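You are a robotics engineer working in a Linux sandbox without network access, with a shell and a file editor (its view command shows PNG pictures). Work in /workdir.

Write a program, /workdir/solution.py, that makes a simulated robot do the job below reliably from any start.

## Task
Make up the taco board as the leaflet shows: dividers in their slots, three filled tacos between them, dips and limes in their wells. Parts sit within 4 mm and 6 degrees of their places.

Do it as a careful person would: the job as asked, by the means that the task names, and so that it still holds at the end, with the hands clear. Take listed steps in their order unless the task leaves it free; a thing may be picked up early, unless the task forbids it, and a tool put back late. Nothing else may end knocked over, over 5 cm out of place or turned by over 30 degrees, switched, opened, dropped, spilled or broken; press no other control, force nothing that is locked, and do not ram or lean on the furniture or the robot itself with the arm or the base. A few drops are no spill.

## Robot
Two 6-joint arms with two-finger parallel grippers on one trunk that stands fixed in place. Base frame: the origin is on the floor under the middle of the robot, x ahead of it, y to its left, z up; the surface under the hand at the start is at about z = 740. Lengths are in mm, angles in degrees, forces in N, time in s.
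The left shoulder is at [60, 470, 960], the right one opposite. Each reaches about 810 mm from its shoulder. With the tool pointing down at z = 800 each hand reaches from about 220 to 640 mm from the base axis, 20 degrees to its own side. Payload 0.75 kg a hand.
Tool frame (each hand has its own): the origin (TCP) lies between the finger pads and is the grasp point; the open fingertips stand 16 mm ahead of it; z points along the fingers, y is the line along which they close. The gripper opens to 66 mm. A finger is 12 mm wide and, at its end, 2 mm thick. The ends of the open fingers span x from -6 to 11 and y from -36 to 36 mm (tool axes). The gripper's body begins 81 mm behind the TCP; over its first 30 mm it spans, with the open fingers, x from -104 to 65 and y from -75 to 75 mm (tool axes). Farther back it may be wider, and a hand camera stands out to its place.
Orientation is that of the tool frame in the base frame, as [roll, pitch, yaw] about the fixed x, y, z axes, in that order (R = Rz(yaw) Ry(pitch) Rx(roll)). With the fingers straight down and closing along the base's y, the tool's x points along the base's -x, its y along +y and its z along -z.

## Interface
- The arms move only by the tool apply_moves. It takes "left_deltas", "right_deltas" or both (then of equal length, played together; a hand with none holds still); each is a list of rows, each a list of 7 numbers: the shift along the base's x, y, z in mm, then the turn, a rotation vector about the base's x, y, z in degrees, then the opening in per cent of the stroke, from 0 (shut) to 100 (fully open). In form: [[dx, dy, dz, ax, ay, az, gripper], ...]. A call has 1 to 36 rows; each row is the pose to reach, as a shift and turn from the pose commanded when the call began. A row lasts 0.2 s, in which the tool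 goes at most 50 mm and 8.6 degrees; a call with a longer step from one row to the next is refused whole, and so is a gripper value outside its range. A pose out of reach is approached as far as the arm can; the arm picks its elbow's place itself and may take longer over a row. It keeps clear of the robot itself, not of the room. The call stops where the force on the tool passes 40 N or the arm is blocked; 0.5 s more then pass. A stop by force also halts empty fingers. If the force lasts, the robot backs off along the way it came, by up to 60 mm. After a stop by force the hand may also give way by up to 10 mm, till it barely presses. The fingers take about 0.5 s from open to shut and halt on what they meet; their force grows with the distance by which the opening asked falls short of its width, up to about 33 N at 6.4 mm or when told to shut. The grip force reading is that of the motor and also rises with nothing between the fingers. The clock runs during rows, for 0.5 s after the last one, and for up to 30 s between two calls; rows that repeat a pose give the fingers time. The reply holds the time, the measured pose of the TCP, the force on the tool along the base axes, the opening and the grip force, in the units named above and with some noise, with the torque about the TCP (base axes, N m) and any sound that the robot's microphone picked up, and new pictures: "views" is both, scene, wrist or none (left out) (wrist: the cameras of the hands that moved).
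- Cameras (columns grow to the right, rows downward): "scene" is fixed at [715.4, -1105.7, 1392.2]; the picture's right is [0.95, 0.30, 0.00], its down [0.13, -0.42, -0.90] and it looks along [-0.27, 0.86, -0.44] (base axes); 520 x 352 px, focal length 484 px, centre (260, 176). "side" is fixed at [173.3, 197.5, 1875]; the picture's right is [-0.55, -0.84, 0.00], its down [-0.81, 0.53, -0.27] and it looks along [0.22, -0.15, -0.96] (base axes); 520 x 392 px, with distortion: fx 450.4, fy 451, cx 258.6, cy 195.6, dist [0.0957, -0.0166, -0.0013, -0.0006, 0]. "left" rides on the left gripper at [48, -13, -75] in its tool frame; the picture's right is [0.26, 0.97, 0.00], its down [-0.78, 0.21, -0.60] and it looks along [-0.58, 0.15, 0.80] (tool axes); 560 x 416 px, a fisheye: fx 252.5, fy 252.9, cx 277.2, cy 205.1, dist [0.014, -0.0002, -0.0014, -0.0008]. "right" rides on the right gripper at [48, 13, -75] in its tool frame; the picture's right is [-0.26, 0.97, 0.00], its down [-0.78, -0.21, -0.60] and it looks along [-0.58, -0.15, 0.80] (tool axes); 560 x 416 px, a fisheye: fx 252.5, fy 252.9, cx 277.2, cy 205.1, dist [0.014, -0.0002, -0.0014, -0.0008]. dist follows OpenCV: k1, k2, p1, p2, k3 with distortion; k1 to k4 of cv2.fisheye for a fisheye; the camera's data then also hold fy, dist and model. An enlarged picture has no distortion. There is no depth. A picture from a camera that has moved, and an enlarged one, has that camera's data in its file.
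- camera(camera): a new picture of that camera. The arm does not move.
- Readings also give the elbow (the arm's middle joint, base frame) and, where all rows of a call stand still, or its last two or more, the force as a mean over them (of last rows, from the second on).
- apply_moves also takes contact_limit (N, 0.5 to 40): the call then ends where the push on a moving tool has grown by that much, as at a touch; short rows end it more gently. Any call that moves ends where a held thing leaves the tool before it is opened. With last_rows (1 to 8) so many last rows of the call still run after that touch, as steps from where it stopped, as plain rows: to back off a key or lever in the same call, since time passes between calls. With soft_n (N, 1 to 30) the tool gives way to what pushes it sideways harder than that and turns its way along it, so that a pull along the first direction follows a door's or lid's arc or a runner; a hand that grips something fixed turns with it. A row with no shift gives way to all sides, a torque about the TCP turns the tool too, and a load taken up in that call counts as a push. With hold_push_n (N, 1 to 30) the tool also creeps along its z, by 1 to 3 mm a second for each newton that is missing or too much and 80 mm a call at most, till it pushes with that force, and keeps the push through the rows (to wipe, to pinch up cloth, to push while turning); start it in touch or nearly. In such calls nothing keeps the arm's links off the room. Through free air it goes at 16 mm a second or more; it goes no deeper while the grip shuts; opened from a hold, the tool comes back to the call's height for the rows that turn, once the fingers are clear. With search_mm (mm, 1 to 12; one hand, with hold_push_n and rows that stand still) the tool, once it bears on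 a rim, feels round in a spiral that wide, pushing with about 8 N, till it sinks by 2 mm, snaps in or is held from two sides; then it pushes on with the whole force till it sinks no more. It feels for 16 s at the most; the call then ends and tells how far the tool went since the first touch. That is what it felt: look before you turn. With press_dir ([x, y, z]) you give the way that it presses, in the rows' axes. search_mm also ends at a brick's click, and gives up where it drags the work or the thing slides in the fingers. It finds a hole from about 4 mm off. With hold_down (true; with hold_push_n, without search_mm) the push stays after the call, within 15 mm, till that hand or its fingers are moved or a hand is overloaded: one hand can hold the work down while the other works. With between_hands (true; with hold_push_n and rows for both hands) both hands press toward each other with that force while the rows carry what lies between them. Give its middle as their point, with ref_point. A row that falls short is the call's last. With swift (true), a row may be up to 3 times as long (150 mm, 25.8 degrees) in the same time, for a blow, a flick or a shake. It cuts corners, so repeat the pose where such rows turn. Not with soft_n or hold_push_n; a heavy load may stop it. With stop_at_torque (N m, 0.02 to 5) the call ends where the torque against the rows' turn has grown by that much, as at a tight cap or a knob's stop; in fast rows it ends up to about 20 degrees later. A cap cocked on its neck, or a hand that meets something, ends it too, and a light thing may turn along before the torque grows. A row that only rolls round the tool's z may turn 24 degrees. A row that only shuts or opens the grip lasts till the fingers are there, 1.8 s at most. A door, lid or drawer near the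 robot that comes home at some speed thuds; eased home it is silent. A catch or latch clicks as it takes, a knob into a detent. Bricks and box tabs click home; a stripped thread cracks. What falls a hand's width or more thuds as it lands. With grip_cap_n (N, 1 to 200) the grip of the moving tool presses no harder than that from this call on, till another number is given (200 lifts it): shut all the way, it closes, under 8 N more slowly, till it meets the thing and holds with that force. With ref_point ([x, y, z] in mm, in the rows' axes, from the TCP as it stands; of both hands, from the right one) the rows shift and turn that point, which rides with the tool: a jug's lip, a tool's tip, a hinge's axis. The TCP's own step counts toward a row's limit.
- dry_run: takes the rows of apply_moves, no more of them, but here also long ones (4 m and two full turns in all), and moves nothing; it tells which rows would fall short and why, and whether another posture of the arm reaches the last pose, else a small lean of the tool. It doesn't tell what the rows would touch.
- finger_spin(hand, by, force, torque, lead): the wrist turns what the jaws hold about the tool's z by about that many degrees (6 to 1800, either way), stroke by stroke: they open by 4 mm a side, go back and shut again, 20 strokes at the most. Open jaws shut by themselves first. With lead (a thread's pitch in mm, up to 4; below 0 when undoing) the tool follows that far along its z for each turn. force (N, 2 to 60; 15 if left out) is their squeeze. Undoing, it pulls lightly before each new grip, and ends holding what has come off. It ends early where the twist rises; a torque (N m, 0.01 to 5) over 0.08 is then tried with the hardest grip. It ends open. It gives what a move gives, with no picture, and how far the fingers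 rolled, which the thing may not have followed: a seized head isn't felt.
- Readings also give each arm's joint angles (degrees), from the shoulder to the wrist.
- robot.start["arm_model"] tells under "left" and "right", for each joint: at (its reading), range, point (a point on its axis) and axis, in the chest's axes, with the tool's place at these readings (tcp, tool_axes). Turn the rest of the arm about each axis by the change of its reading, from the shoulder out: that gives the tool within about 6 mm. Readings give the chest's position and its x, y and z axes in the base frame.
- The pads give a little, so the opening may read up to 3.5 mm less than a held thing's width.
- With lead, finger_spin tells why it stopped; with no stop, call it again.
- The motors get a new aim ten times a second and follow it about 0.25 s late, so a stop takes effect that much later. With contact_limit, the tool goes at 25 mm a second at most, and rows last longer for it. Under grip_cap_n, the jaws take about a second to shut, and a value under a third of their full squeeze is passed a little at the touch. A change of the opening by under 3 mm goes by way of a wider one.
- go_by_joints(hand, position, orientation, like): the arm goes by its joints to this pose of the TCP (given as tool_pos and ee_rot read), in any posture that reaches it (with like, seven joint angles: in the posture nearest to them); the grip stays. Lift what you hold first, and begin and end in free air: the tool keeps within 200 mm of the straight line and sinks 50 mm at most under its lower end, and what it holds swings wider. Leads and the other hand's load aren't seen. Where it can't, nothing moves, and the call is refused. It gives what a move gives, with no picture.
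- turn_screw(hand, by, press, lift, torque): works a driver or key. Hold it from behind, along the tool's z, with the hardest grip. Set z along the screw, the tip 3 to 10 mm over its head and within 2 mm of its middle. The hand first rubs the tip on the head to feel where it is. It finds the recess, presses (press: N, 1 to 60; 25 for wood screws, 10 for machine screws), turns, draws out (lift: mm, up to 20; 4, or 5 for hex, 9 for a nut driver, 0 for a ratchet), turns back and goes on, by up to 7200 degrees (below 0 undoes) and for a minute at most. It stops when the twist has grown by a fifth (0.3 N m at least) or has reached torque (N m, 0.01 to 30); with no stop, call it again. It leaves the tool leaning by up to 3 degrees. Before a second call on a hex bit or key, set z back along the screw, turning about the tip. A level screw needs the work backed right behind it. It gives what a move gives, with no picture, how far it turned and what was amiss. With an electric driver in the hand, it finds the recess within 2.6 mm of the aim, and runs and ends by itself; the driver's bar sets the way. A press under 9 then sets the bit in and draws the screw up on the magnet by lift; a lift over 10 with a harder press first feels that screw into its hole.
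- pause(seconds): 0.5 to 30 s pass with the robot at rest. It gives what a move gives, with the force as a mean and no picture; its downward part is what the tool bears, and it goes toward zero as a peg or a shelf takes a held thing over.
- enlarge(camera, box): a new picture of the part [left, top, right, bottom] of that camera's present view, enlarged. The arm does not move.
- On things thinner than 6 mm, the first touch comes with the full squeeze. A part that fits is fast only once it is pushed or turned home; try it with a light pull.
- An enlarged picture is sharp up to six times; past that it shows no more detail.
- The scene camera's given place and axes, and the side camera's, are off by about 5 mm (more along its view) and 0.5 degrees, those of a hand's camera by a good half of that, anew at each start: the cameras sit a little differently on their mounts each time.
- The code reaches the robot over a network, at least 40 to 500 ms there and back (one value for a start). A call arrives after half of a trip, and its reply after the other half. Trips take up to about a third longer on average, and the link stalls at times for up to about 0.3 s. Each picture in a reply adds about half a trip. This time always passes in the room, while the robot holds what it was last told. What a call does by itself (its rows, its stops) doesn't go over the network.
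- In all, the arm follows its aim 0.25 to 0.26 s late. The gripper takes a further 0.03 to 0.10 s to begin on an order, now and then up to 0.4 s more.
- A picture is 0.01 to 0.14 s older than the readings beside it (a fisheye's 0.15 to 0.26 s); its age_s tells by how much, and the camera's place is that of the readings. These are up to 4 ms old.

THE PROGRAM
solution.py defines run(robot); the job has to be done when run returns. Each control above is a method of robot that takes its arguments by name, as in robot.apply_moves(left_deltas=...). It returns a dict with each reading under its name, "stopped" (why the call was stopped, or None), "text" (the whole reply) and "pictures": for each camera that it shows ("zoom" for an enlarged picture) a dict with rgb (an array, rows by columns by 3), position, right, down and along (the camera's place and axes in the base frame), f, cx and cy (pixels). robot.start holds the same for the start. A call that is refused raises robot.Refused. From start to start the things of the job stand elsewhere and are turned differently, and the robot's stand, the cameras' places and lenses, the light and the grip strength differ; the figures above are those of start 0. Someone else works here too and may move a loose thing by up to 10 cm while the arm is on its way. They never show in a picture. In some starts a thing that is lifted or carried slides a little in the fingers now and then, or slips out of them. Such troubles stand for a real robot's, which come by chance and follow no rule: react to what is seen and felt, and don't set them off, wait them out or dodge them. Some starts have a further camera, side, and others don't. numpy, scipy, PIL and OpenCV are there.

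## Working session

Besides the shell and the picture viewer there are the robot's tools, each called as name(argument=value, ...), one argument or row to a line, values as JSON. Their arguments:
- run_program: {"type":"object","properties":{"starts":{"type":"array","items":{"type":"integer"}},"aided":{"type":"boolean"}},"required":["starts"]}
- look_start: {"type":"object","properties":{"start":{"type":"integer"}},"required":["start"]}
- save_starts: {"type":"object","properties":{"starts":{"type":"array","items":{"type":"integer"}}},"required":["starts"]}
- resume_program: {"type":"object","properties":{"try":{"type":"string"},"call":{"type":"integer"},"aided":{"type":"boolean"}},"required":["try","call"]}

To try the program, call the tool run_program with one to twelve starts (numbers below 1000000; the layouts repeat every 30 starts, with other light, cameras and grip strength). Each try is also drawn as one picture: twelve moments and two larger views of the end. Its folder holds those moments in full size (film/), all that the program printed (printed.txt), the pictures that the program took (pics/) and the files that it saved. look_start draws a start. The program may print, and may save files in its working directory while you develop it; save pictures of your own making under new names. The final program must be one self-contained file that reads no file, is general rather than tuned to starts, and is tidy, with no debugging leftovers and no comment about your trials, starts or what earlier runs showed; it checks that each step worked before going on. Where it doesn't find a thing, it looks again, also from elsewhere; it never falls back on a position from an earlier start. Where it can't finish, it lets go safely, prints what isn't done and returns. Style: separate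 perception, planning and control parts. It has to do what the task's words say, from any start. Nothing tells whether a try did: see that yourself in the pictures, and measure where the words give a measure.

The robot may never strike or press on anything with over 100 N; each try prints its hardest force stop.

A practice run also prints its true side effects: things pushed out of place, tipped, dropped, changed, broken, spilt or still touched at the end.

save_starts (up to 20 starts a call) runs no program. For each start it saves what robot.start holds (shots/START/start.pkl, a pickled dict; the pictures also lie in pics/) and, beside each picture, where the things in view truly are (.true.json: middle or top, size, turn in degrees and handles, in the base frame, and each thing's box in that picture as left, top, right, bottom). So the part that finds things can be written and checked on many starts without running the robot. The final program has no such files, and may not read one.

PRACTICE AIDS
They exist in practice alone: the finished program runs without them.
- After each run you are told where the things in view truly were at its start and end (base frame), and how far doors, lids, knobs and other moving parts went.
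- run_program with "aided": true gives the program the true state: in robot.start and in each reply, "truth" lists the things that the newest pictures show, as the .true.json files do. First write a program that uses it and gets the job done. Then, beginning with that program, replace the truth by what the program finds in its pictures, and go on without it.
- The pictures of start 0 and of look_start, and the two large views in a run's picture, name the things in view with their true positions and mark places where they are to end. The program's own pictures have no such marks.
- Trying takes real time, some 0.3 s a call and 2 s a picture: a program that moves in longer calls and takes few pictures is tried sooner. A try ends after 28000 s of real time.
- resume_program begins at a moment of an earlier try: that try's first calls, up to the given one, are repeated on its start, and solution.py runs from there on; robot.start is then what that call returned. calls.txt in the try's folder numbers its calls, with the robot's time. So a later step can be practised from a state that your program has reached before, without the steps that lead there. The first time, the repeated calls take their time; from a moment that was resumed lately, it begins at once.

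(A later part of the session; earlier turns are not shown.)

run_program(
  starts=[49,54,35,51,56,58],
  aided=true,
)

```text
start 49: the program ran to its end; ended at 1825 s after 458 calls; force stops 0; side effects: none; picture: runs/022_start49/film.png
truly, at the start (base frame, mm): taco board middle [429.0, 100.0, 752.0], turned -93.0 degrees; taco divider middle [359.0, 518.0, 766.0], turned -90.0 degrees; taco divider middle [359.0, 458.0, 766.0], turned -90.0 degrees; taco divider middle [359.0, 398.0, 766.0], turned -90.0 degrees; taco divider middle [359.0, 338.0, 766.0], turned -90.0 degrees; stand-up shell middle [480.0, 527.0, 774.0], turned -90.0 degrees; taco meat portion middle [562.0, -113.0, 754.0], turned 101.0 degrees; cheese stick middle [547.0, -181.0, 750.0], turned -90.0 degrees; tomato slice middle [271.0, 50.0, 746.0], turned -23.0 degrees; stand-up shell middle [584.0, 494.0, 774.0], turned 4.0 degrees; taco meat portion middle [710.0, -181.0, 750.0], turned 24.0 degrees; cheese stick middle [429.0, -184.0, 750.0], turned -90.0 degrees; avocado slice middle [340.0, -139.0, 750.0], turned 174.0 degrees; stand-up shell middle [497.0, 341.0, 774.0], turned 55.0 degrees; taco meat portion middle [541.0, -280.0, 754.0], turned 2.0 degrees; cheese stick middle [429.0, -240.0, 750.0], turned -90.0 degrees
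truly, at the end (base frame, mm): taco board middle [429.0, 100.0, 752.0], turned -94.0 degrees; taco divider middle [462.0, 98.0, 776.0], turned -94.0 degrees; taco divider middle [471.0, 233.0, 776.0], turned -94.0 degrees; taco divider middle [467.0, 165.0, 776.0], turned -94.0 degrees; taco divider middle [458.0, 30.0, 776.0], turned -94.0 degrees; stand-up shell middle [465.0, 203.0, 794.0], turned -94.0 degrees; taco meat portion middle [462.0, 132.0, 779.0], turned -112.0 degrees; cheese stick middle [547.0, -181.0, 750.0], turned -90.0 degrees; tomato slice middle [271.0, 50.0, 746.0], turned -23.0 degrees; stand-up shell middle [464.0, 61.0, 794.0], turned -94.0 degrees; taco meat portion middle [775.0, -237.0, 750.0], turned 24.0 degrees; cheese stick middle [429.0, -184.0, 750.0], turned -90.0 degrees; avocado slice middle [340.0, -139.0, 750.0], turned 174.0 degrees; stand-up shell middle [467.0, 133.0, 794.0], turned 86.0 degrees; taco meat portion middle [472.0, 201.0, 777.0], turned 86.0 degrees; cheese stick middle [429.0, -240.0, 750.0], turned -90.0 degrees

start 54: the simulator could not run this start; take another

start 35: the program crashed; ended at 2231 s after 388 calls; force stops 0; side effects: none; picture: runs/022_start35/film.png
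truly, at the start (base frame, mm): taco board middle [505.0, 59.0, 752.0], turned -88.0 degrees; taco divider middle [409.0, 468.0, 766.0], turned -90.0 degrees; taco divider middle [409.0, 408.0, 766.0], turned -90.0 degrees; taco divider middle [434.0, 349.0, 766.0], turned -81.0 degrees; taco divider middle [409.0, 288.0, 766.0], turned -90.0 degrees; stand-up shell middle [569.0, 463.0, 774.0], turned -90.0 degrees; taco meat portion middle [758.0, -281.0, 750.0], turned 166.0 degrees; cheese stick middle [604.0, -187.0, 750.0], turned -114.0 degrees; tomato slice middle [368.0, -213.0, 750.0], turned 179.0 degrees; stand-up shell middle [569.0, 378.0, 774.0], turned -90.0 degrees; taco meat portion middle [442.0, -482.0, 750.0], turned 81.0 degrees; cheese stick middle [463.0, -203.0, 750.0], turned -23.0 degrees; avocado slice middle [335.0, 176.0, 746.0], turned -174.0 degrees; stand-up shell middle [561.0, 299.0, 774.0], turned -75.0 degrees; taco meat portion middle [597.0, -290.0, 754.0], turned -90.0 degrees; cheese stick middle [479.0, -290.0, 750.0], turned -90.0 degrees
truly, at the end (base frame, mm): taco board middle [508.0, 57.0, 752.0], turned -89.0 degrees; taco divider middle [538.0, 194.0, 776.0], turned -89.0 degrees; taco divider middle [543.0, -10.0, 776.0], turned 91.0 degrees; taco divider middle [541.0, 58.0, 776.0], turned -89.0 degrees; taco divider middle [539.0, 125.0, 776.0], turned -89.0 degrees; stand-up shell middle [542.0, 160.0, 794.0], turned -85.0 degrees; taco meat portion middle [758.0, -281.0, 750.0], turned 166.0 degrees; cheese stick middle [604.0, -187.0, 750.0], turned -114.0 degrees; tomato slice middle [368.0, -213.0, 750.0], turned 179.0 degrees; stand-up shell middle [541.0, 92.0, 794.0], turned -89.0 degrees; taco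 meat portion middle [378.0, -64.0, 752.0], turned -9.0 degrees; cheese stick middle [463.0, -203.0, 750.0], turned -23.0 degrees; avocado slice middle [335.0, 176.0, 746.0], turned -174.0 degrees; stand-up shell middle [544.0, 24.0, 794.0], turned -89.0 degrees; taco meat portion middle [538.0, 160.0, 777.0], turned -83.0 degrees; cheese stick middle [479.0, -290.0, 750.0], turned -90.0 degrees
Traceback (most recent call last):
  File "solution.py", line 2125, in run
    try: _run0(robot)
         ~~~~~^^^^^^^
  File "solution.py", line 2092, in run
    Job(robot).run()
    ~~~~~~~~~~~~~~^^
  File "solution.py", line 2078, in run
    while self.make_up() and not self.review():
          ~~~~~~~~~~~~^^
  File "solution.py", line 2054, in make_up
    if not self.fill(place):
           ~~~~~~~~~^^^^^^^
  File "solution.py", line 2023, in fill
    self.advance(move, place)
    ~~~~~~~~~~~~^^^^^^^^^^^^^
  File "solution.py", line 1999, in advance
    hand.perform(move, place)
    ~~~~~~~~~~~~^^^^^^^^^^^^^
  File "solution.py", line 1898, in perform
    self.nudge(move, place) if move.final else self.drag(move)
                                               ~~~~~~~~~^^^^^^
  File "solution.py", line 1762, in drag
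    aim = self.approach(move)
  File "solution.py", line 1715, in approach
    self.scene.track_trays(part, self.travel(hover(planned @ move.grasp)))
                                 ~~~~~~~~~~~^^^^^^^^^^^^^^^^^^^^^^^^^^^^^
  File "solution.py", line 1691, in travel
    self.go(route(self.arm, self.drive.pose, pose, hand_points(STROKE), self.scene.things(), 45.0),
    ~~~~~~~^^^^^^^^^^^^^^^^^^^^^^^^^^^^^^^^^^^^^^^^^^^^^^^^^^^^^^^^^^^^^^^^^^^^^^^^^^^^^^^^^^^^^^^^
  File "solution.py", line 1678, in go
    drive.follow(*legs, openings=openings, look=look, free=free)
    ~~~~~~~~~~~~^^^^^^^^^^^^^^^^^^^^^^^^^^^^^^^^^^^^^^^^^^^^^^^^
  File "solution.py", line 1575, in follow
    self._send(rows + rows[-1:] * (2 if look else 1), look)
    ~~~~~~~~~~^^^^^^^^^^^^^^^^^^^^^^^^^^^^^^^^^^^^^^^^^^^^^
  File "solution.py", line 2156, in _send
    if not getattr(self, "_drop", False): return _send0(self, aims, look, **o)
                                                 ~~~~~~^^^^^^^^^^^^^^^^^^^^^^^
  File "solution.py", line 1660, in _send
    self._read(reply)
    ~~~~~~~~~~^^^^^^^
  File "solution.py", line 2116, in _read
    if reply["time"] > _LIMIT: raise RuntimeError("dev time limit")
                               ^^^^^^^^^^^^^^^^^^^^^^^^^^^^^^^^^^^^
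RuntimeError: dev time limit

start 51: the program crashed; ended at 2202 s after 583 calls; force stops 0; side effects: tb topping1 broken; picture: runs/022_start51/film.png
truly, at the start (base frame, mm): taco board middle [473.0, 92.0, 752.0], turned -90.0 degrees; taco divider middle [355.0, 507.0, 766.0], turned -90.0 degrees; taco divider middle [376.0, 436.0, 766.0], turned 122.0 degrees; taco divider middle [355.0, 387.0, 766.0], turned -90.0 degrees; taco divider middle [355.0, 327.0, 766.0], turned -90.0 degrees; stand-up shell middle [335.0, 640.0, 770.0], turned -88.0 degrees; taco meat portion middle [696.0, -181.0, 750.0], turned -18.0 degrees; cheese stick middle [313.0, -320.0, 750.0], turned -153.0 degrees; tomato slice middle [454.0, -236.0, 750.0], turned 102.0 degrees; stand-up shell middle [515.0, 417.0, 774.0], turned -90.0 degrees; taco meat portion middle [547.0, -184.0, 754.0], turned -90.0 degrees; cheese stick middle [429.0, -184.0, 750.0], turned -90.0 degrees; avocado slice middle [323.0, -136.0, 750.0], turned -106.0 degrees; stand-up shell middle [515.0, 332.0, 774.0], turned -90.0 degrees; taco meat portion middle [547.0, -240.0, 754.0], turned -90.0 degrees; cheese stick middle [268.0, 29.0, 746.0], turned -18.0 degrees
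truly, at the end (base frame, mm): taco board middle [475.0, 93.0, 752.0], turned -91.0 degrees; taco divider middle [509.0, 229.0, 776.0], turned -90.0 degrees; taco divider middle [508.0, 93.0, 776.0], turned 89.0 degrees; taco divider middle [507.0, 25.0, 776.0], turned -91.0 degrees; taco divider middle [509.0, 161.0, 776.0], turned -91.0 degrees; stand-up shell middle [510.0, 58.0, 794.0], turned -90.0 degrees; taco meat portion middle [506.0, 58.0, 777.0], turned -91.0 degrees; cheese stick middle [509.0, 58.0, 793.0], turned -91.0 degrees; tomato slice middle [509.0, 195.0, 805.0], turned -91.0 degrees; stand-up shell middle [508.0, 194.0, 794.0], turned -90.0 degrees; taco meat portion middle [509.0, 125.0, 777.0], turned 90.0 degrees; cheese stick middle [509.0, 127.0, 793.0], turned 90.0 degrees; avocado slice middle [273.0, -68.0, 748.0], turned -110.0 degrees; stand-up shell middle [509.0, 126.0, 794.0], turned -90.0 degrees; taco meat portion middle [507.0, 196.0, 777.0], turned 90.0 degrees; cheese stick middle [507.0, 194.0, 793.0], turned 90.0 degrees
Traceback (most recent call last):
  File "solution.py", line 2125, in run
    try: _run0(robot)
         ~~~~~^^^^^^^
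  File "solution.py", line 2092, in run
    Job(robot).run()
    ~~~~~~~~~~~~~~^^
  File "solution.py", line 2084, in run
    self.park()
    ~~~~~~~~~^^
  File "solution.py", line 1942, in park
    self.hands[arm].travel(shift(330, 470 * arm.sign, 960), look=False)
    ~~~~~~~~~~~~~~~~~~~~~~^^^^^^^^^^^^^^^^^^^^^^^^^^^^^^^^^^^^^^^^^^^^^
  File "solution.py", line 1691, in travel
    self.go(route(self.arm, self.drive.pose, pose, hand_points(STROKE), self.scene.things(), 45.0),
    ~~~~~~~^^^^^^^^^^^^^^^^^^^^^^^^^^^^^^^^^^^^^^^^^^^^^^^^^^^^^^^^^^^^^^^^^^^^^^^^^^^^^^^^^^^^^^^^
  File "solution.py", line 1678, in go
    drive.follow(*legs, openings=openings, look=look, free=free)
    ~~~~~~~~~~~~^^^^^^^^^^^^^^^^^^^^^^^^^^^^^^^^^^^^^^^^^^^^^^^^
  File "solution.py", line 1575, in follow
    self._send(rows + rows[-1:] * (2 if look else 1), look)
    ~~~~~~~~~~^^^^^^^^^^^^^^^^^^^^^^^^^^^^^^^^^^^^^^^^^^^^^
  File "solution.py", line 2156, in _send
    if not getattr(self, "_drop", False): return _send0(self, aims, look, **o)
                                                 ~~~~~~^^^^^^^^^^^^^^^^^^^^^^^
  File "solution.py", line 1660, in _send
    self._read(reply)
    ~~~~~~~~~~^^^^^^^
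  File "solution.py", line 2116, in _read
    if reply["time"] > _LIMIT: raise RuntimeError("dev time limit")
                               ^^^^^^^^^^^^^^^^^^^^^^^^^^^^^^^^^^^^
RuntimeError: dev time limit

start 56: the program ran to its end; ended at 943 s after 314 calls; force stops 0; side effects: none; picture: runs/022_start56/film.png
truly, at the start (base frame, mm): taco board middle [493.0, 147.0, 752.0], turned -88.0 degrees; taco divider middle [392.0, 554.0, 766.0], turned 110.0 degrees; taco divider middle [359.0, 508.0, 766.0], turned -90.0 degrees; taco divider middle [359.0, 448.0, 766.0], turned -90.0 degrees; taco divider middle [359.0, 388.0, 766.0], turned -90.0 degrees; stand-up shell middle [354.0, 690.0, 770.0], turned 105.0 degrees; taco meat portion middle [415.0, -76.0, 754.0], turned 101.0 degrees; cheese stick middle [427.0, -177.0, 750.0], turned -163.0 degrees; tomato slice middle [425.0, -367.0, 746.0], turned 84.0 degrees; stand-up shell middle [519.0, 478.0, 774.0], turned -90.0 degrees; taco meat portion middle [547.0, -134.0, 754.0], turned -90.0 degrees; cheese stick middle [659.0, -128.0, 746.0], turned 10.0 degrees; avocado slice middle [275.0, 188.0, 746.0], turned -11.0 degrees; stand-up shell middle [519.0, 393.0, 774.0], turned -90.0 degrees; taco meat portion middle [544.0, -75.0, 754.0], turned -72.0 degrees; cheese stick middle [317.0, -390.0, 746.0], turned -44.0 degrees
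truly, at the end (base frame, mm): taco board middle [493.0, 147.0, 752.0], turned -88.0 degrees; taco divider middle [522.0, 284.0, 776.0], turned 92.0 degrees; taco divider middle [526.0, 148.0, 776.0], turned -88.0 degrees; taco divider middle [524.0, 217.0, 776.0], turned -88.0 degrees; taco divider middle [529.0, 80.0, 776.0], turned -88.0 degrees; stand-up shell middle [526.0, 115.0, 794.0], turned 92.0 degrees; taco meat portion middle [420.0, 227.0, 774.0], turned -42.0 degrees; cheese stick middle [427.0, -177.0, 750.0], turned -163.0 degrees; tomato slice middle [425.0, -367.0, 746.0], turned 84.0 degrees; stand-up shell middle [527.0, 250.0, 794.0], turned -88.0 degrees; taco meat portion middle [547.0, -134.0, 754.0], turned -90.0 degrees; cheese stick middle [659.0, -128.0, 746.0], turned 10.0 degrees; avocado slice middle [275.0, 188.0, 746.0], turned -11.0 degrees; stand-up shell middle [525.0, 182.0, 794.0], turned -88.0 degrees; taco meat portion middle [518.0, 249.0, 777.0], turned 92.0 degrees; cheese stick middle [317.0, -390.0, 746.0], turned -44.0 degrees

start 58: the program crashed; ended at 2204 s after 522 calls; force stops 0; side effects: tb shell1 is still touched; picture: runs/022_start58/film.png
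truly, at the start (base frame, mm): taco board middle [454.0, 100.0, 752.0], turned -90.0 degrees; taco divider middle [366.0, 515.0, 766.0], turned -90.0 degrees; taco divider middle [366.0, 455.0, 766.0], turned -90.0 degrees; taco divider middle [366.0, 395.0, 766.0], turned -90.0 degrees; taco divider middle [366.0, 335.0, 766.0], turned -90.0 degrees; stand-up shell middle [526.0, 510.0, 774.0], turned -90.0 degrees; taco meat portion middle [602.0, -3.0, 750.0], turned -179.0 degrees; cheese stick middle [653.0, -184.0, 746.0], turned 18.0 degrees; tomato slice middle [421.0, -435.0, 746.0], turned 76.0 degrees; stand-up shell middle [526.0, 425.0, 774.0], turned -90.0 degrees; taco meat portion middle [477.0, -125.0, 754.0], turned -65.0 degrees; cheese stick middle [542.0, -194.0, 750.0], turned -88.0 degrees; avocado slice middle [561.0, -350.0, 750.0], turned 91.0 degrees; stand-up shell middle [526.0, 340.0, 774.0], turned -90.0 degrees; taco meat portion middle [547.0, -240.0, 754.0], turned -90.0 degrees; cheese stick middle [316.0, -303.0, 750.0], turned -134.0 degrees
truly, at the end (base frame, mm): taco board middle [453.0, 92.0, 752.0], turned -86.0 degrees; taco divider middle [436.0, 261.0, 762.0], turned 92.0 degrees; taco divider middle [481.0, 162.0, 776.0], turned -86.0 degrees; taco divider middle [487.0, 95.0, 776.0], turned -86.0 degrees; taco divider middle [491.0, 24.0, 777.0], turned -86.0 degrees; stand-up shell middle [492.0, 302.0, 765.0], turned -101.0 degrees; taco meat portion middle [602.0, -3.0, 750.0], turned -179.0 degrees; cheese stick middle [653.0, -184.0, 746.0], turned 18.0 degrees; tomato slice middle [421.0, -435.0, 746.0], turned 76.0 degrees; stand-up shell middle [472.0, 128.0, 841.0], turned -85.0 degrees; taco meat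 portion middle [566.0, 329.0, 763.0], turned -11.0 degrees; cheese stick middle [542.0, -192.0, 750.0], turned -88.0 degrees; avocado slice middle [562.0, -348.0, 750.0], turned 91.0 degrees; stand-up shell middle [491.0, 53.0, 794.0], turned -86.0 degrees; taco meat portion middle [449.0, 122.0, 826.0], turned -70.0 degrees; cheese stick middle [317.0, -301.0, 750.0], turned -134.0 degrees
["time"] > _LIMIT: raise RuntimeError("dev time limit")
                               ^^^^^^^^^^^^^^^^^^^^^^^^^^^^^^^^^^^^
RuntimeError: dev time limit

During handling of the above exception, another exception occurred:

Traceback (most recent call last):
  File "solution.py", line 2125, in run
    try: _run0(robot)
         ~~~~~^^^^^^^
  File "solution.py", line 2092, in run
    Job(robot).run()
    ~~~~~~~~~~~~~~^^
  File "solution.py", line 2078, in run
    while self.make_up() and not self.review():
          ~~~~~~~~~~~~^^
  File "solution.py", line 2054, in make_up
    if not self.fill(place):
           ~~~~~~~~~^^^^^^^
  File "solution.py", line 2023, in fill
    self.advance(move, place)
    ~~~~~~~~~~~~^^^^^^^^^^^^^
  File "solution.py", line 1999, in advance
    hand.perform(move, place)
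    ~~~~~~~~~~~~^^^^^^^^^^^^^
  File "solution.py", line 1906, in perform
    self.unload(source)
    ~~~~~~~~~~~^^^^^^^^
  File "solution.py", line 1889, in unload
    self.set_down(goal)
    ~~~~~~~~~~~~~^^^^^^
  File "solution.py", line 1863, in set_down
    self.carry(goal)
    ~~~~~~~~~~^^^^^^
  File "solution.py", line 2154, in _carry
    _carry0(self, goal)
    ~~~~~~~^^^^^^^^^^^^
  File "solution.py", line 1805, in carry
    self.go(straight(drive.pose, lifted), route(self.arm, lifted, over, points, things, 38.0), look=True)
    ~~~~~~~^^^^^^^^^^^^^^^^^^^^^^^^^^^^^^^^^^^^^^^^^^^^^^^^^^^^^^^^^^^^^^^^^^^^^^^^^^^^^^^^^^^^^^^^^^^^^^
  File "solution.py", line 1678, in go
    drive.follow(*legs, openings=openings, look=look, free=free)
    ~~~~~~~~~~~~^^^^^^^^^^^^^^^^^^^^^^^^^^^^^^^^^^^^^^^^^^^^^^^^
  File "solution.py", line 1575, in follow
    self._send(rows + rows[-1:] * (2 if look else 1), look)
    ~~~~~~~~~~^^^^^^^^^^^^^^^^^^^^^^^^^^^^^^^^^^^^^^^^^^^^^
  File "solution.py", line 2156, in _send
    if not getattr(self, "_drop", False): return _send0(self, aims, look, **o)
                                                 ~~~~~~^^^^^^^^^^^^^^^^^^^^^^^
  File "solution.py", line 1660, in _send
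    self._read(reply)
    ~~~~~~~~~~^^^^^^^
  File "solution.py", line 2116, in _read
    if reply["time"] > _LIMIT: raise RuntimeError("dev time limit")
                               ^^^^^^^^^^^^^^^^^^^^^^^^^^^^^^^^^^^^
RuntimeError: dev time limit
```

```bash
cd /workdir; cat > tmp/dr.sh <<'EOF'
#!/bin/bash
# compact story of a run from the first drop on
sed -n "/${3:-DROPPED}/,\$p" runs/$1/log.txt | grep -E "\] move|DROPPED|PRINT|\] found|RESULT|!!" | sed 's/ [0-9]*s\]//; s/  */ /g; s/\[ /[/g; s/PRINT Looking again: //; s/\([0-9][0-9]\)\.[0-9]*/\1/g; s/ than expected//; s/in sight and in reach/in reach/' | cut -c2-${W:-110} | uniq -f1 | head -${2:-30}
EOF
chmod +x tmp/dr.sh; tmp/dr.sh 022_start56 16; echo; tmp/dr.sh 022_start58 22
```

```text
121 DROPPED [527 251 848]
123 the meat slipped out of the fingers.
126 found meat [425 224 764 ] 29 0.0 1.12
126 move meat left carry-final 2.57 39 [425 224 764 ] [524 253 767] [-0. 0. 0.] [0. 0. 5.]
137 the meat can't be placed as it is held.
137 move meat left carry-final 2.78 39 [424 224 764 ] [533 252 767 ] [180 0. -8.] [-0.8 0. 5.4]
144 !! heard: thud
144 DROPPED [454 230 851]
146 the meat slipped out of the fingers.
149 found meat [554 -151 739] 7.5 50 1.13
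150 move meat right carry 3.59 39 [548 -72 744 ] [346 32 740] [-0. 0. -16] [1.7 0. 5.9]
160 move meat left carry-final 2.44 39 [346 32 740 ] [533 252 767 ] [180 0. -8.] [-0.8 0. 5.4]
170 RESULT meat [-0.1 0.8 0.1 1. ]
170 a shell is no longer in its place.
170 move shell left shove-final 0.85 60 [544 253 764 ] [529 252 764 ] [-0. 0. 8.] [-1.4 0. 46]
178 RESULT shell [5.6 -0.1 -0.3 -0.1] [-4.2 1.5 0.1 -0.2]

147 DROPPED [486 200 859]
149 the meat slipped out of the fingers.
165 found cheese [651 -181 740 ] 109 0.0 1.3
165 found tomato slice [312 -183 744 ] -50 0.0 1.29
165 found tomato slice [420 -433 740 ] 167 0.0 1.28
165 found lime [422 -204 744 ] 0.0 0.0 1.26
165 found cheese [313 -299 744 ] 136 0.0 1.24
165 found avocado slice [560 -346 744 ] -179 0.0 1.18
165 found meat [601 -1.1 740 ] 91 0.0 1.15
165 found meat [548 -236 744 ] -0.31 0.0 1.12
165 found cream dip [444 -324 744 ] -0.0 0.0 1.1
165 found lime [285 102 740 ] -0.0 0.0 1.03
165 found salsa dip [698 -289 740 ] -0.0 0.0 0.99
165 move cheese left drag 2.39 8.0 [499 194 786] [559 194 786] [-15 0. -16] [5.6 4.5 13]
175 move cheese left carry 1.81 38 [555 185 786] [543 503 744 ] [-0. 0. -8.] [0.4 0. 4.4]
184 the cheese slipped out of the fingers.
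200 found cheese [651 -180 740 ] 109 0.0 1.36
200 found avocado slice [561 -346 744 ] -178 0.0 1.35
200 found tomato slice [419 -432 740 ] 167 0.0 1.33
200 found meat [546 -235 744 ] 0.3 0.0 1.29
200 found lime [420 -204 744 ] -0.0 0.0 1.24
200 found lime [285 103 740 ] 0.0 0.0 1.23
```

```bash
cd /workdir && sed -i 's/grep -E "\\] move|DROPPED|PRINT|\\] found|RESULT|!!"/grep -E "\\] move|DROPPED|PRINT|\\] found ${K:-xx}|RESULT|!!"/' tmp/dr.sh; K=meat tmp/dr.sh 022_start56 30 | tail -n +17 | cut -c1-90; echo; K=meat tmp/dr.sh 022_start35 26 | cut -c1-100
```

```text
178 move shell left shove-final 0.93 60 [530 252 764 ] [529 251 764 ] [-0. 0. -8.] [1.4 0.
188 RESULT shell [5. -0.2 -0.2 -0.1] [-4.6 1.2 0.1 0.2]
188 move shell left shove-final 1.07 60 [529 252 764] [529 252 764] [-0. 0. -8.] [1.4 0. 4
196 RESULT shell [4.2 -0.6 0.1 0.2] [-5.2 0.4 0.1 0.1]
196 move shell left shove-final 1.55 60 [528 252 764] [529 252 764] [-0. 0. 0.] [0. 0. 46]
205 RESULT shell [4.4 -0.7 0.2 0.3] [-4.9 0.2 0.1 -0. ]
205 move shell left shove-final 1.64 56 [528 252 764] [529 252 764] [-0. 0. -8.] [1.4 0. 4
213 RESULT shell [4.9 -0.6 0.2 -0.1] [-4.3 -0.5 0.1 -0.1]
213 move shell left shove-final 1.53 60 [529 252 764] [529 252 764] [-0. 0. -8.] [1.4 0. 4
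221 RESULT shell [3.9 0.4 0.2 0.7] [-5.3 0.1 0.1 0.6]
221 move shell left shove-final 0.73 60 [528 253 764] [529 253 764] [-0. 0. -8.] [1.4 0. 4
230 RESULT shell [4.6 0.4 0.3 -0.2] [-4.6 0.4 0.1 -0.4]
230 move shell left shove-final 0.63 60 [528 253 764] [529 252 764] [-0. 0. -8.] [1.4 0. 4
238 RESULT shell [4.6 0.1 0.6 0.4] [-4.5 -0.4 0.1 0.2]

171 DROPPED [362 -34 763]
173 the meat slipped out of the fingers.
176 found meat [362 -51 755] 78 87 0.94
176 move meat right drag 0.03 8.0 [362 -51 755] [391 -57 755] [-91 60 85] [-1.6 -16 10 ]
183 move meat right drag 0.03 8.0 [387 -56 755] [358 -50 755] [-82 59 85] [1. -15 9.9]
190 move meat right drag 0.03 8.0 [359 -52 755] [388 -58 755] [-88 60 85] [-0.4 -13 9.9]
197 move meat right drag 0.03 8.0 [385 -57 755] [356 -51 755] [-80 59 85] [1.7 -16 10 ]
204 move meat right drag 0.03 8.0 [356 -52 755] [386 -58 755] [-88 60 85] [-0.5 -13 9.9]
211 move meat right drag 0.03 8.0 [383 -57 755] [353 -51 755] [-86 59 85] [-0.1 -12 9.8]
218 move meat right drag 0.02 8.0 [354 -53 755] [384 -58 755] [-89 60 85] [-0.7 -14 9.9]
226 move meat right drag 0.03 8.0 [382 -58 755] [352 -52 755] [-85 59 86 ] [0.3 -13 9.9]
233 move meat right drag 0.02 8.0 [353 -54 755] [382 -60 755] [-88 60 86 ] [-0.5 -13 9.9]
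240 move meat right drag 0.02 8.0 [381 -61 755] [351 -55 755] [-87 60 86 ] [-0.2 -12 9.8]
247 move meat right drag 0.02 8.0 [352 -57 755] [382 -63 755] [-88 60 86 ] [-0.4 -13 9.9]
254 move meat right drag 0.02 8.0 [379 -62 755] [349 -57 755] [-87 60 86 ] [-0.1 -12 9.8]
261 move meat right drag 0.02 8.0 [350 -58 755] [379 -64 755] [-88 60 86 ] [-0.4 -13 9.9]
268 move meat right drag 0.02 8.0 [376 -62 755] [346 -57 755] [-87 60 86 ] [-0.3 -13 9.8]
275 move meat right drag 0.02 8.0 [347 -58 755] [377 -63 755] [-88 60 86] [-0.4 -13 9.9]
282 move meat right drag 0.02 8.0 [374 -62 755] [345 -57 755] [-87 60 86 ] [-0.3 -13 9.9]
289 move meat right drag 0.02 8.0 [346 -58 755] [376 -64 755] [-89 60 86 ] [-0.6 -14 9.9]
296 move meat right drag 0.02 8.0 [372 -63 755] [343 -58 755] [-87 60 86 ] [-0.3 -13 9.9]
303 move meat right drag 0.02 8.0 [344 -60 755] [373 -65 755] [-89 60 86] [-0.6 -13 9.9]
310 move meat right drag 0.02 8.0 [369 -64 755] [339 -58 755] [-89 60 86] [-0.6 -14 9.9]
317 move meat right drag 0.02 8.0 [341 -61 755] [370 -66 755] [-89 60 86] [-0.8 -14 9.9]
324 move meat right drag 0.02 8.0 [367 -64 755] [337 -59 755] [-89 60 86] [-0.8 -14 9.9]
331 move meat right drag 0.02 8.0 [338 -60 755] [368 -65 755] [-90 60 86] [-1. -15 9.9]
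```

```bash
cd /workdir && K=meat tmp/dr.sh 022_start49 24 | cut -c1-100; echo; K=avo tmp/dr.sh 022_start51 22 "move avocado" | cut -c1-105
```

```text
133 DROPPED [474 197 877 ]
135 the meat slipped out of the fingers.
138 found meat [612 262 740 ] 168 0.0 1.28
138 move meat left carry-final 2.62 39 [612 262 740 ] [475 204 767] [180 0. -8.] [-0.8 0. 5.4]
149 the meat can't be placed as it is held.
149 move meat left carry-final 4.07 39 [612 261 740 ] [466 204 767] [180 0. -24] [-18 0. 6.5]
156 DROPPED [629 259 781]
158 the meat can't be placed as it is held.
161 found meat [614 250 740 ] 143 0.0 1.02
161 move meat left carry-final 2.63 39 [614 250 740 ] [466 204 767 ] [180 0. -8.] [-0.8 0. 5.4]
171 the meat can't be placed as it is held.
171 move meat left carry-final 3.51 39 [614 250 740 ] [466 204 767] [-0. 0. 8.] [-0.8 0. 5.4]
185 the meat can't be placed as it is held.
185 move meat left carry-final 4.11 39 [614 250 740 ] [466 204 767] [180 0. -24] [-18 0. 6.5]
192 DROPPED [487 202 845]
194 the meat slipped out of the fingers.
197 RESULT meat [12 0.4 -0. -0.3]
197 move meat left drag-final 0.04 0.0 [479 204 767] [466 204 767] [-0. 0. 0.] [0. 0. 18]
205 RESULT meat [-1.1 1.4 0.4 0.3]
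205 a shell is no longer in its place.
205 move shell left shove-final 0.66 60 [456 204 764] [472 203 764] [-0. 0. -16] [2.8 0. 47]
213 RESULT shell [-3.7 0.7 0. -0.4] [5. 2.1 0.4 -0.3]
213 move shell left shove-final 0.55 60 [472 204 764] [471 203 764] [-0. 0. -8.] [1.4 0. 46]
221 RESULT shell [-4.8 -0.6 0. -0.4] [4.3 0.4 0.4 0. ]

368 move avocado slice left carry-final 3.55 39 [325 -137 744 ] [514 119 798] [-0. 0. -36] [1.8 0. 6. ]
381 the board is not where it was.
384 move avocado slice left carry-final 3.52 39 [326 -137 744 ] [513 119 798] [-0. 0. -36] [1.8 0. 6. ]
395 the board is not where it was.
398 move avocado slice left carry-final 3.66 39 [327 -140 744 ] [513 119 798] [-0. 0. -36] [1.8 0. 6. ]
409 the board is not where it was.
412 move avocado slice left carry-final 3.74 39 [327 -141 744 ] [513 119 798] [-0. 0. -36] [1.8 0. 6. ]
420 DROPPED [331 -140 765]
422 the board is not where it was.
429 found avocado slice [496 -343 736] 103 50 1.22
429 move avocado slice right drag 41 8.0 [496 -343 736] [525 -336 736] [23 50 -3.6] [3.5 -6.5 19]
431 the avocado slice is not where it was expected.
434 found avocado slice [357 -117 744 ] -14 0.0 1.35
434 move avocado slice right drag 0.59 8.0 [357 -117 744 ] [367 -134 744 ] [60 0. 0.] [0. 0. 12]
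442 move avocado slice left carry-final 4.47 34 [364 -133 744 ] [513 119 798] [-0. 0. -41] [2. 0. 6.4]
451 !! heard: thud
451 DROPPED [488 -3.4 851]
453 the avocado slice slipped out of the fingers.
456 found avocado slice [382 -134 736] -14 26 1.2
457 move avocado slice right drag 20 8.0 [382 -134 736] [262 -134 736] [90 0. 8.] [-0. -5.9 13 ]
465 move avocado slice left carry 25 35 [274 -132 736] [555 315 744 ] [18 16 -24] [0.8 1.4 7.4]
466 the avocado slice is not where it was expected.
```

```bash
cd /workdir; wc -l src/*; cat src/g_job.py; cat src/z_dev.py
```

```text
    93 src/a_geometry.py
   177 src/b_things.py
    86 src/c_arm.py
   325 src/d_perception.py
   392 src/d_scene.py
   442 src/e_planning.py
   147 src/f_control.py
   251 src/f_hand.py
   179 src/g_job.py
    67 src/z_dev.py
  2159 total


# =============================================================================
# The job
# =============================================================================

class Job:
    """Finds the things, fills the places in the leaflet's order, and mends what goes wrong."""

    MOVES_PER_PLACE, SURVEYS_PER_PLACE, REWORKS_PER_PLACE = 16, 3, 3
    CLOSE_VIEWS = [(0, 60, 1220, 30), (22, 130, 1120, 110), (0, 230, 1090, 20), (-12, 130, 1120, -70), (0, 0, 1120, -110)]
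    LOOKS_OVER = [(-10, 70, 1180, -30), (0, 20, 1180, 25), (10, 90, 1200, 90)]
    SURVEY = {"left": [(290, 60, 30), (620, 130, 25), (520, 330, 15), (540, 560, -10), (330, 600, -20), (310, 330, 20)],
              "right": [(290, -80, 30), (500, -150, 25), (720, -230, 15), (520, -400, 5), (320, -400, 10)]}

    def __init__(self, robot):
        self.steps = leaflet_steps()
        self.scene = Scene([place for step in self.steps for place in step])
        self.arms = [ArmModel(side, robot.start) for side in ("right", "left")]
        self.planner = Planner(self.arms, self.scene)
        self.hands = {arm: Hand(robot, arm, self.scene) for arm in self.arms}
        self.abroad = list(self.arms)
        self.reworks, self.shifted = Counter(), None
        self.survey_angles = itertools.cycle((0, -14, 12))

    def park(self, but=None):
        for arm in list(self.abroad):
            if arm is not but:
                self.hands[arm].travel(shift(330, 470 * arm.sign, 960), look=False)
                self.abroad.remove(arm)

    def use(self, arm):
        """This arm's hand, with the other arm out of its way."""
        self.park(but=arm)
        self.abroad = [arm]
        return self.hands[arm]

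    def survey(self):
        aside = next(self.survey_angles)
        return [self.use(arm).travel(vantage(arm, np.array([x, y, TABLE]), aside, spin=spin))
                for arm in self.arms for x, y, spin in self.SURVEY[arm.side]]

    def nearest_arm(self, point):
        return min(self.arms, key=lambda arm: norm(point - arm.shoulder) - 100 * (arm in self.abroad))

    def look_over(self, point):
        arm = self.nearest_arm(point)
        return [self.use(arm).travel(vantage(arm, point, *how)) for how in self.LOOKS_OVER]

    def get_bearings(self):
        """Calibrate the arms on the board and find the things; False if the board can't be made out."""
        for _ in range(3):
            views = self.survey()
            for guess in likely_poses(BOARD, views, 1):
                close = [self.use(arm).travel(vantage(arm, origin(guess) + [0, 0, BOARD_TOP], *how))
                         for arm in self.arms[::-1] for how in self.CLOSE_VIEWS]
                board = calibrate(self.arms, close)
                if board is not None:
                    note("calibrated", origin(board), heading(board))  #DEV
                    for view in views + close:
                        view.refresh()
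                    self.scene.set_board(board)
                    self.scene.take_stock(views + close)
                    if self.scene.unaccounted():
                        self.scene.recover(self.survey(), 0.55, fallen=True)
                    return True
        return False

    def seek(self, point):
        """Look for a lost part over where it was last, then all over the table."""
        self.scene.recover(self.look_over(np.append(point[:2], TABLE)), 0.7, fallen=True)
        if self.scene.unaccounted():
            self.take_stock()

    def take_stock(self):
        views = self.survey()
        self.scene.take_stock(views)
        self.scene.recover(views, 0.7, fallen=True)

    def advance(self, move, place):
        """Make one move toward filling a place; after a setback, find out how things stand."""
        hand, part, start, scene = self.use(move.arm), move.part, move.part.pose, self.scene
        elusive, self.shifted = self.shifted is part, None
        note_move(move)  #DEV
        try:
            hand.perform(move, place)
        except Setback as setback:
            print(f"Looking again: {setback}.")
            if isinstance(setback, BoardAstray):
                scene.find_board(self.look_over(scene.board.middle))
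            elif not isinstance(setback, Shifted):
                part.failures.append(start @ move.grasp)
            elif elusive:
                scene.loose.remove(part)
            else:
                self.shifted = part
            if part not in scene.loose:
                way = origin(part.pose) - origin(start)
                self.seek(origin(part.pose) - unit(way) * min(norm(way) / 2, 60))

    def fill(self, place):
        """Work on a place till a part sits in it; each near miss widens the play a little, toward what the task allows."""
        scene, surveys = self.scene, 0
        play = 3.3 if place.sunk else 2.4 if place.kind in FILLINGS else 3.0 if scene.layers(place) else 2.2
        for _ in range(self.MOVES_PER_PLACE):
            save_state(self)  #DEV
            move = self.planner.next_move(place)
            try:
                if move:
                    self.advance(move, place)
                elif surveys < self.SURVEYS_PER_PLACE:
                    print(f"Looking again: no {place.kind.name} is in sight and in reach.")
                    surveys, play = surveys + 1, LAST_PLAY
                    self.take_stock()
                else:
                    break
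            except Setback as setback:
                print(f"Starting over: {setback}.")
            for part in scene.loose:
                if part.kind is place.kind and norm(scene.error(part, place)[:2]) < 15: note("  RESULT", part.kind.name, scene.error(part, place), *[scene.error(layer, own) for own, layer in scene.layers(place).items()])  #DEV
                if scene.sits(part, place, play) and (play == LAST_PLAY or scene.layers_sit(place, max(play, 3.1))):
                    scene.accept(part, place)
                    return True
                if scene.sits(part, place, 20):
                    play = min(play + 0.3, LAST_PLAY)
        return False

    def rework(self, place):
        if self.reworks[place] < self.REWORKS_PER_PLACE:
            print(f"Looking again: a {place.kind.name} is no longer in its place.")
            self.reworks[place] += 1
            self.scene.reopen(place)

    def make_up(self):
        """Fill the open places step by step; False if a step can't be completed."""
        scene, failed = self.scene, []
        while step := next((step for step in self.steps if any(place not in scene.placed for place in step)), None):
            place = next((place for place in step if place not in scene.placed and place not in failed), None)
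            if place is None:
                return False
            if not self.fill(place):
                failed.append(place)
            shell = scene.shell_at(place)
            if shell and not scene.sits(scene.placed[shell], shell, 3.1):
                self.rework(shell)
        return True

    def review(self):
        """Look over the board, and closely at any part that seems amiss; False if one is."""
        scene = self.scene
        views = self.look_over(scene.board.middle)
        for place, part in list(scene.placed.items()):
            if part.kind in (MEAT, CHEESE):
                continue
            if not any(scene.confirm(place, view) for view in best_views(views, part.kind, part.pose, scene.things(part), 2)):
                arm = self.nearest_arm(part.middle)
                if not scene.confirm(place, self.use(arm).travel(vantage(arm, part.middle, 0, 20, 1110))):
                    self.rework(place)
            note("  REVIEW", part.kind.name, scene.error(part, place))  #DEV
        return len(scene.placed) == len(scene.places)

    def run(self):
        try:
            if self.get_bearings():
                while self.make_up() and not self.review():
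                    pass
        except (Setback, ArithmeticError, LookupError, ValueError, StopIteration) as trouble:
            print(f"Giving up: {trouble}.")
            import traceback; note(traceback.format_exc())  #DEV
        with suppress(Setback):
            self.park()
        scene = self.scene
        undone = [place.kind.name for place in scene.places
                  if place not in scene.placed or not scene.sits(scene.placed[place], place, TOLERANCE)]
        print("Not in place: " + ", ".join(undone) + "." if undone else "The taco board is made up.")


def run(robot):
    Job(robot).run()


import pickle, time
np.set_printoptions(precision=1, suppress=True, linewidth=200)
_LIMIT = 2200
_OUT = open("log.txt", "w"); _PK = open("views.pkl", "wb"); _S = dict(n=0, t=0, truth=None, k=0)
def note(*a):
    print(f"[{_S['n']} {_S['t']:.0f}s]", *[round(float(x), 2) if isinstance(x, (float, np.floating)) else x for x in a], file=_OUT, flush=True)
_print = print
def print(*a, **k):
    if not k: note("PRINT", *a)
    else: _print(*a, **k)
def note_move(m):
    note("move", m.part.kind.name, m.arm.side, m.manner + ("-final" if m.final else ""), m.cost, m.opening, origin(m.part.pose), origin(m.goal), Rotation.from_matrix(m.grasp[:3, :3]).as_euler("ZXY", True), origin(m.grasp))
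def sketch(tag, view, kind, expected, match, others):
    _S["k"] += 1
    note(f"   #{_S['k']}", tag, kind.name, step_between(expected, match.pose), match.support, match.colour, match.share)
    pickle.dump(dict(k=_S["k"], n=view.n, tag=tag, side=view.arm.side, mount=view.arm.nominal_mount, errors=view.arm.errors, balance=view.arm.balance, kind=kind.name,
                     expected=expected, pose=match.pose, support=match.support, others=[(t.kind.name, t.pose) for t in others]), _PK); _PK.flush()
_read0, _view0, _run0 = Drive._read, View.__init__, run
def _read(self, reply):
    _read0(self, reply); _S["t"] = reply["time"]; _S["truth"] = reply.get("truth")
    if reply["time"] > 0: _S["n"] += 1
    if reply["time"] > _LIMIT: raise RuntimeError("dev time limit")
    heard = [l for l in reply.get("text", "").splitlines() if not l.startswith(("time", "left_", "right_", "left joints", "right joints", "chest", "stops so far"))]
    if reply.get("stopped") or any(w in l for l in heard for w in ("sound", "heard", "short", "felt", "touch", "reach", "slip", "left the")): note("  !!", " / ".join(heard)[:500])
def _view(self, arm, joints, opening, picture):
    _view0(self, arm, joints, opening, picture); self.n = _S["n"]
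    pickle.dump(dict(tag="view", n=self.n, side=arm.side, joints=joints, opening=opening, picture=dict(picture), truth=_S["truth"]), _PK)
Drive._read, View.__init__ = _read, _view
def run(robot):
    pickle.dump({k: v for k, v in robot.start.items()}, _PK); t0 = time.time()
    try: _run0(robot)
    finally: note("end; wall", time.time() - t0, "cpu", time.process_time()); _PK.flush()

_KINDS = {k.name: k for k in list(globals().values()) if isinstance(k, Kind)}
def save_state(job):
    sc = job.scene; T = lambda ts: [(t.kind.name, t.pose, t.failures) for t in ts]
    pickle.dump(dict(tag="state", n=_S["n"], k0=_S["k"], arms={a.side: (a.errors, a.balance, a.nominal_mount, {k: getattr(job.hands[a].drive, k) for k in ("order", "sense", "learnt", "doubt", "grip")}) for a in job.arms},
        board=sc.board.pose, home=sc.board_home, bare=sc.bare, furniture=T(sc.furniture), loose=T(sc.loose), placed={sc.places.index(p): t.pose for p, t in sc.placed.items()}, abroad=[a.side for a in job.abroad]), _PK)
_STATE = None
_bearings0 = Job.get_bearings
def _bearings(job):
    if _STATE is None: return _bearings0(job)
    import base64; s = pickle.loads(base64.b64decode(_STATE)); sc = job.scene; T = lambda ts: [Thing(_KINDS[n], p, f) for n, p, f in ts]
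    for a in job.arms:
        a.errors, a.balance, a.nominal_mount, d = s["arms"][a.side]; job.hands[a].drive.__dict__.update(d)
    sc.set_board(s["home"]); sc.board.pose, sc.bare, sc.furniture, sc.loose = s["board"], s["bare"], T(s["furniture"]), T(s["loose"])
    sc.placed = {sc.places[i]: Thing(sc.places[i].kind, p) for i, p in s["placed"].items()}; job.abroad = [a for a in job.arms if a.side in s["abroad"]]; _S["n"], _S["k"] = s["n"], s["k0"]
    return True
Job.get_bearings = _bearings
_arm0 = ArmModel.__init__
def _arm(self, side, start):
    if _STATE is not None: start = dict(start, pictures={side: dict(position=[0, 0, 0], right=[1, 0, 0], down=[0, 1, 0], along=[0, 0, 1])})
    _arm0(self, side, start)
ArmModel.__init__ = _arm

_DROP = 0.3; _rng = np.random.default_rng()
_send0, _carry0 = Drive._send, Hand.carry
def _carry(self, goal):
    self.drive._drop = self.load.kind in FILLINGS and _rng.random() < _DROP
    _carry0(self, goal)
def _send(self, aims, look=False, **o):
    if not getattr(self, "_drop", False): return _send0(self, aims, look, **o)
    self._drop = False; k = int(_rng.uniform(0.4, 0.85) * len(aims)); aims = [np.append(a[:6], self.opening + 9 if i >= k else a[6]) for i, a in enumerate(aims[:k + 4])]
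    _send0(self, aims); self.lost_hold = True; note("  DROPPED", origin(self.pose))
Drive._send, Hand.carry = _send, _carry
```

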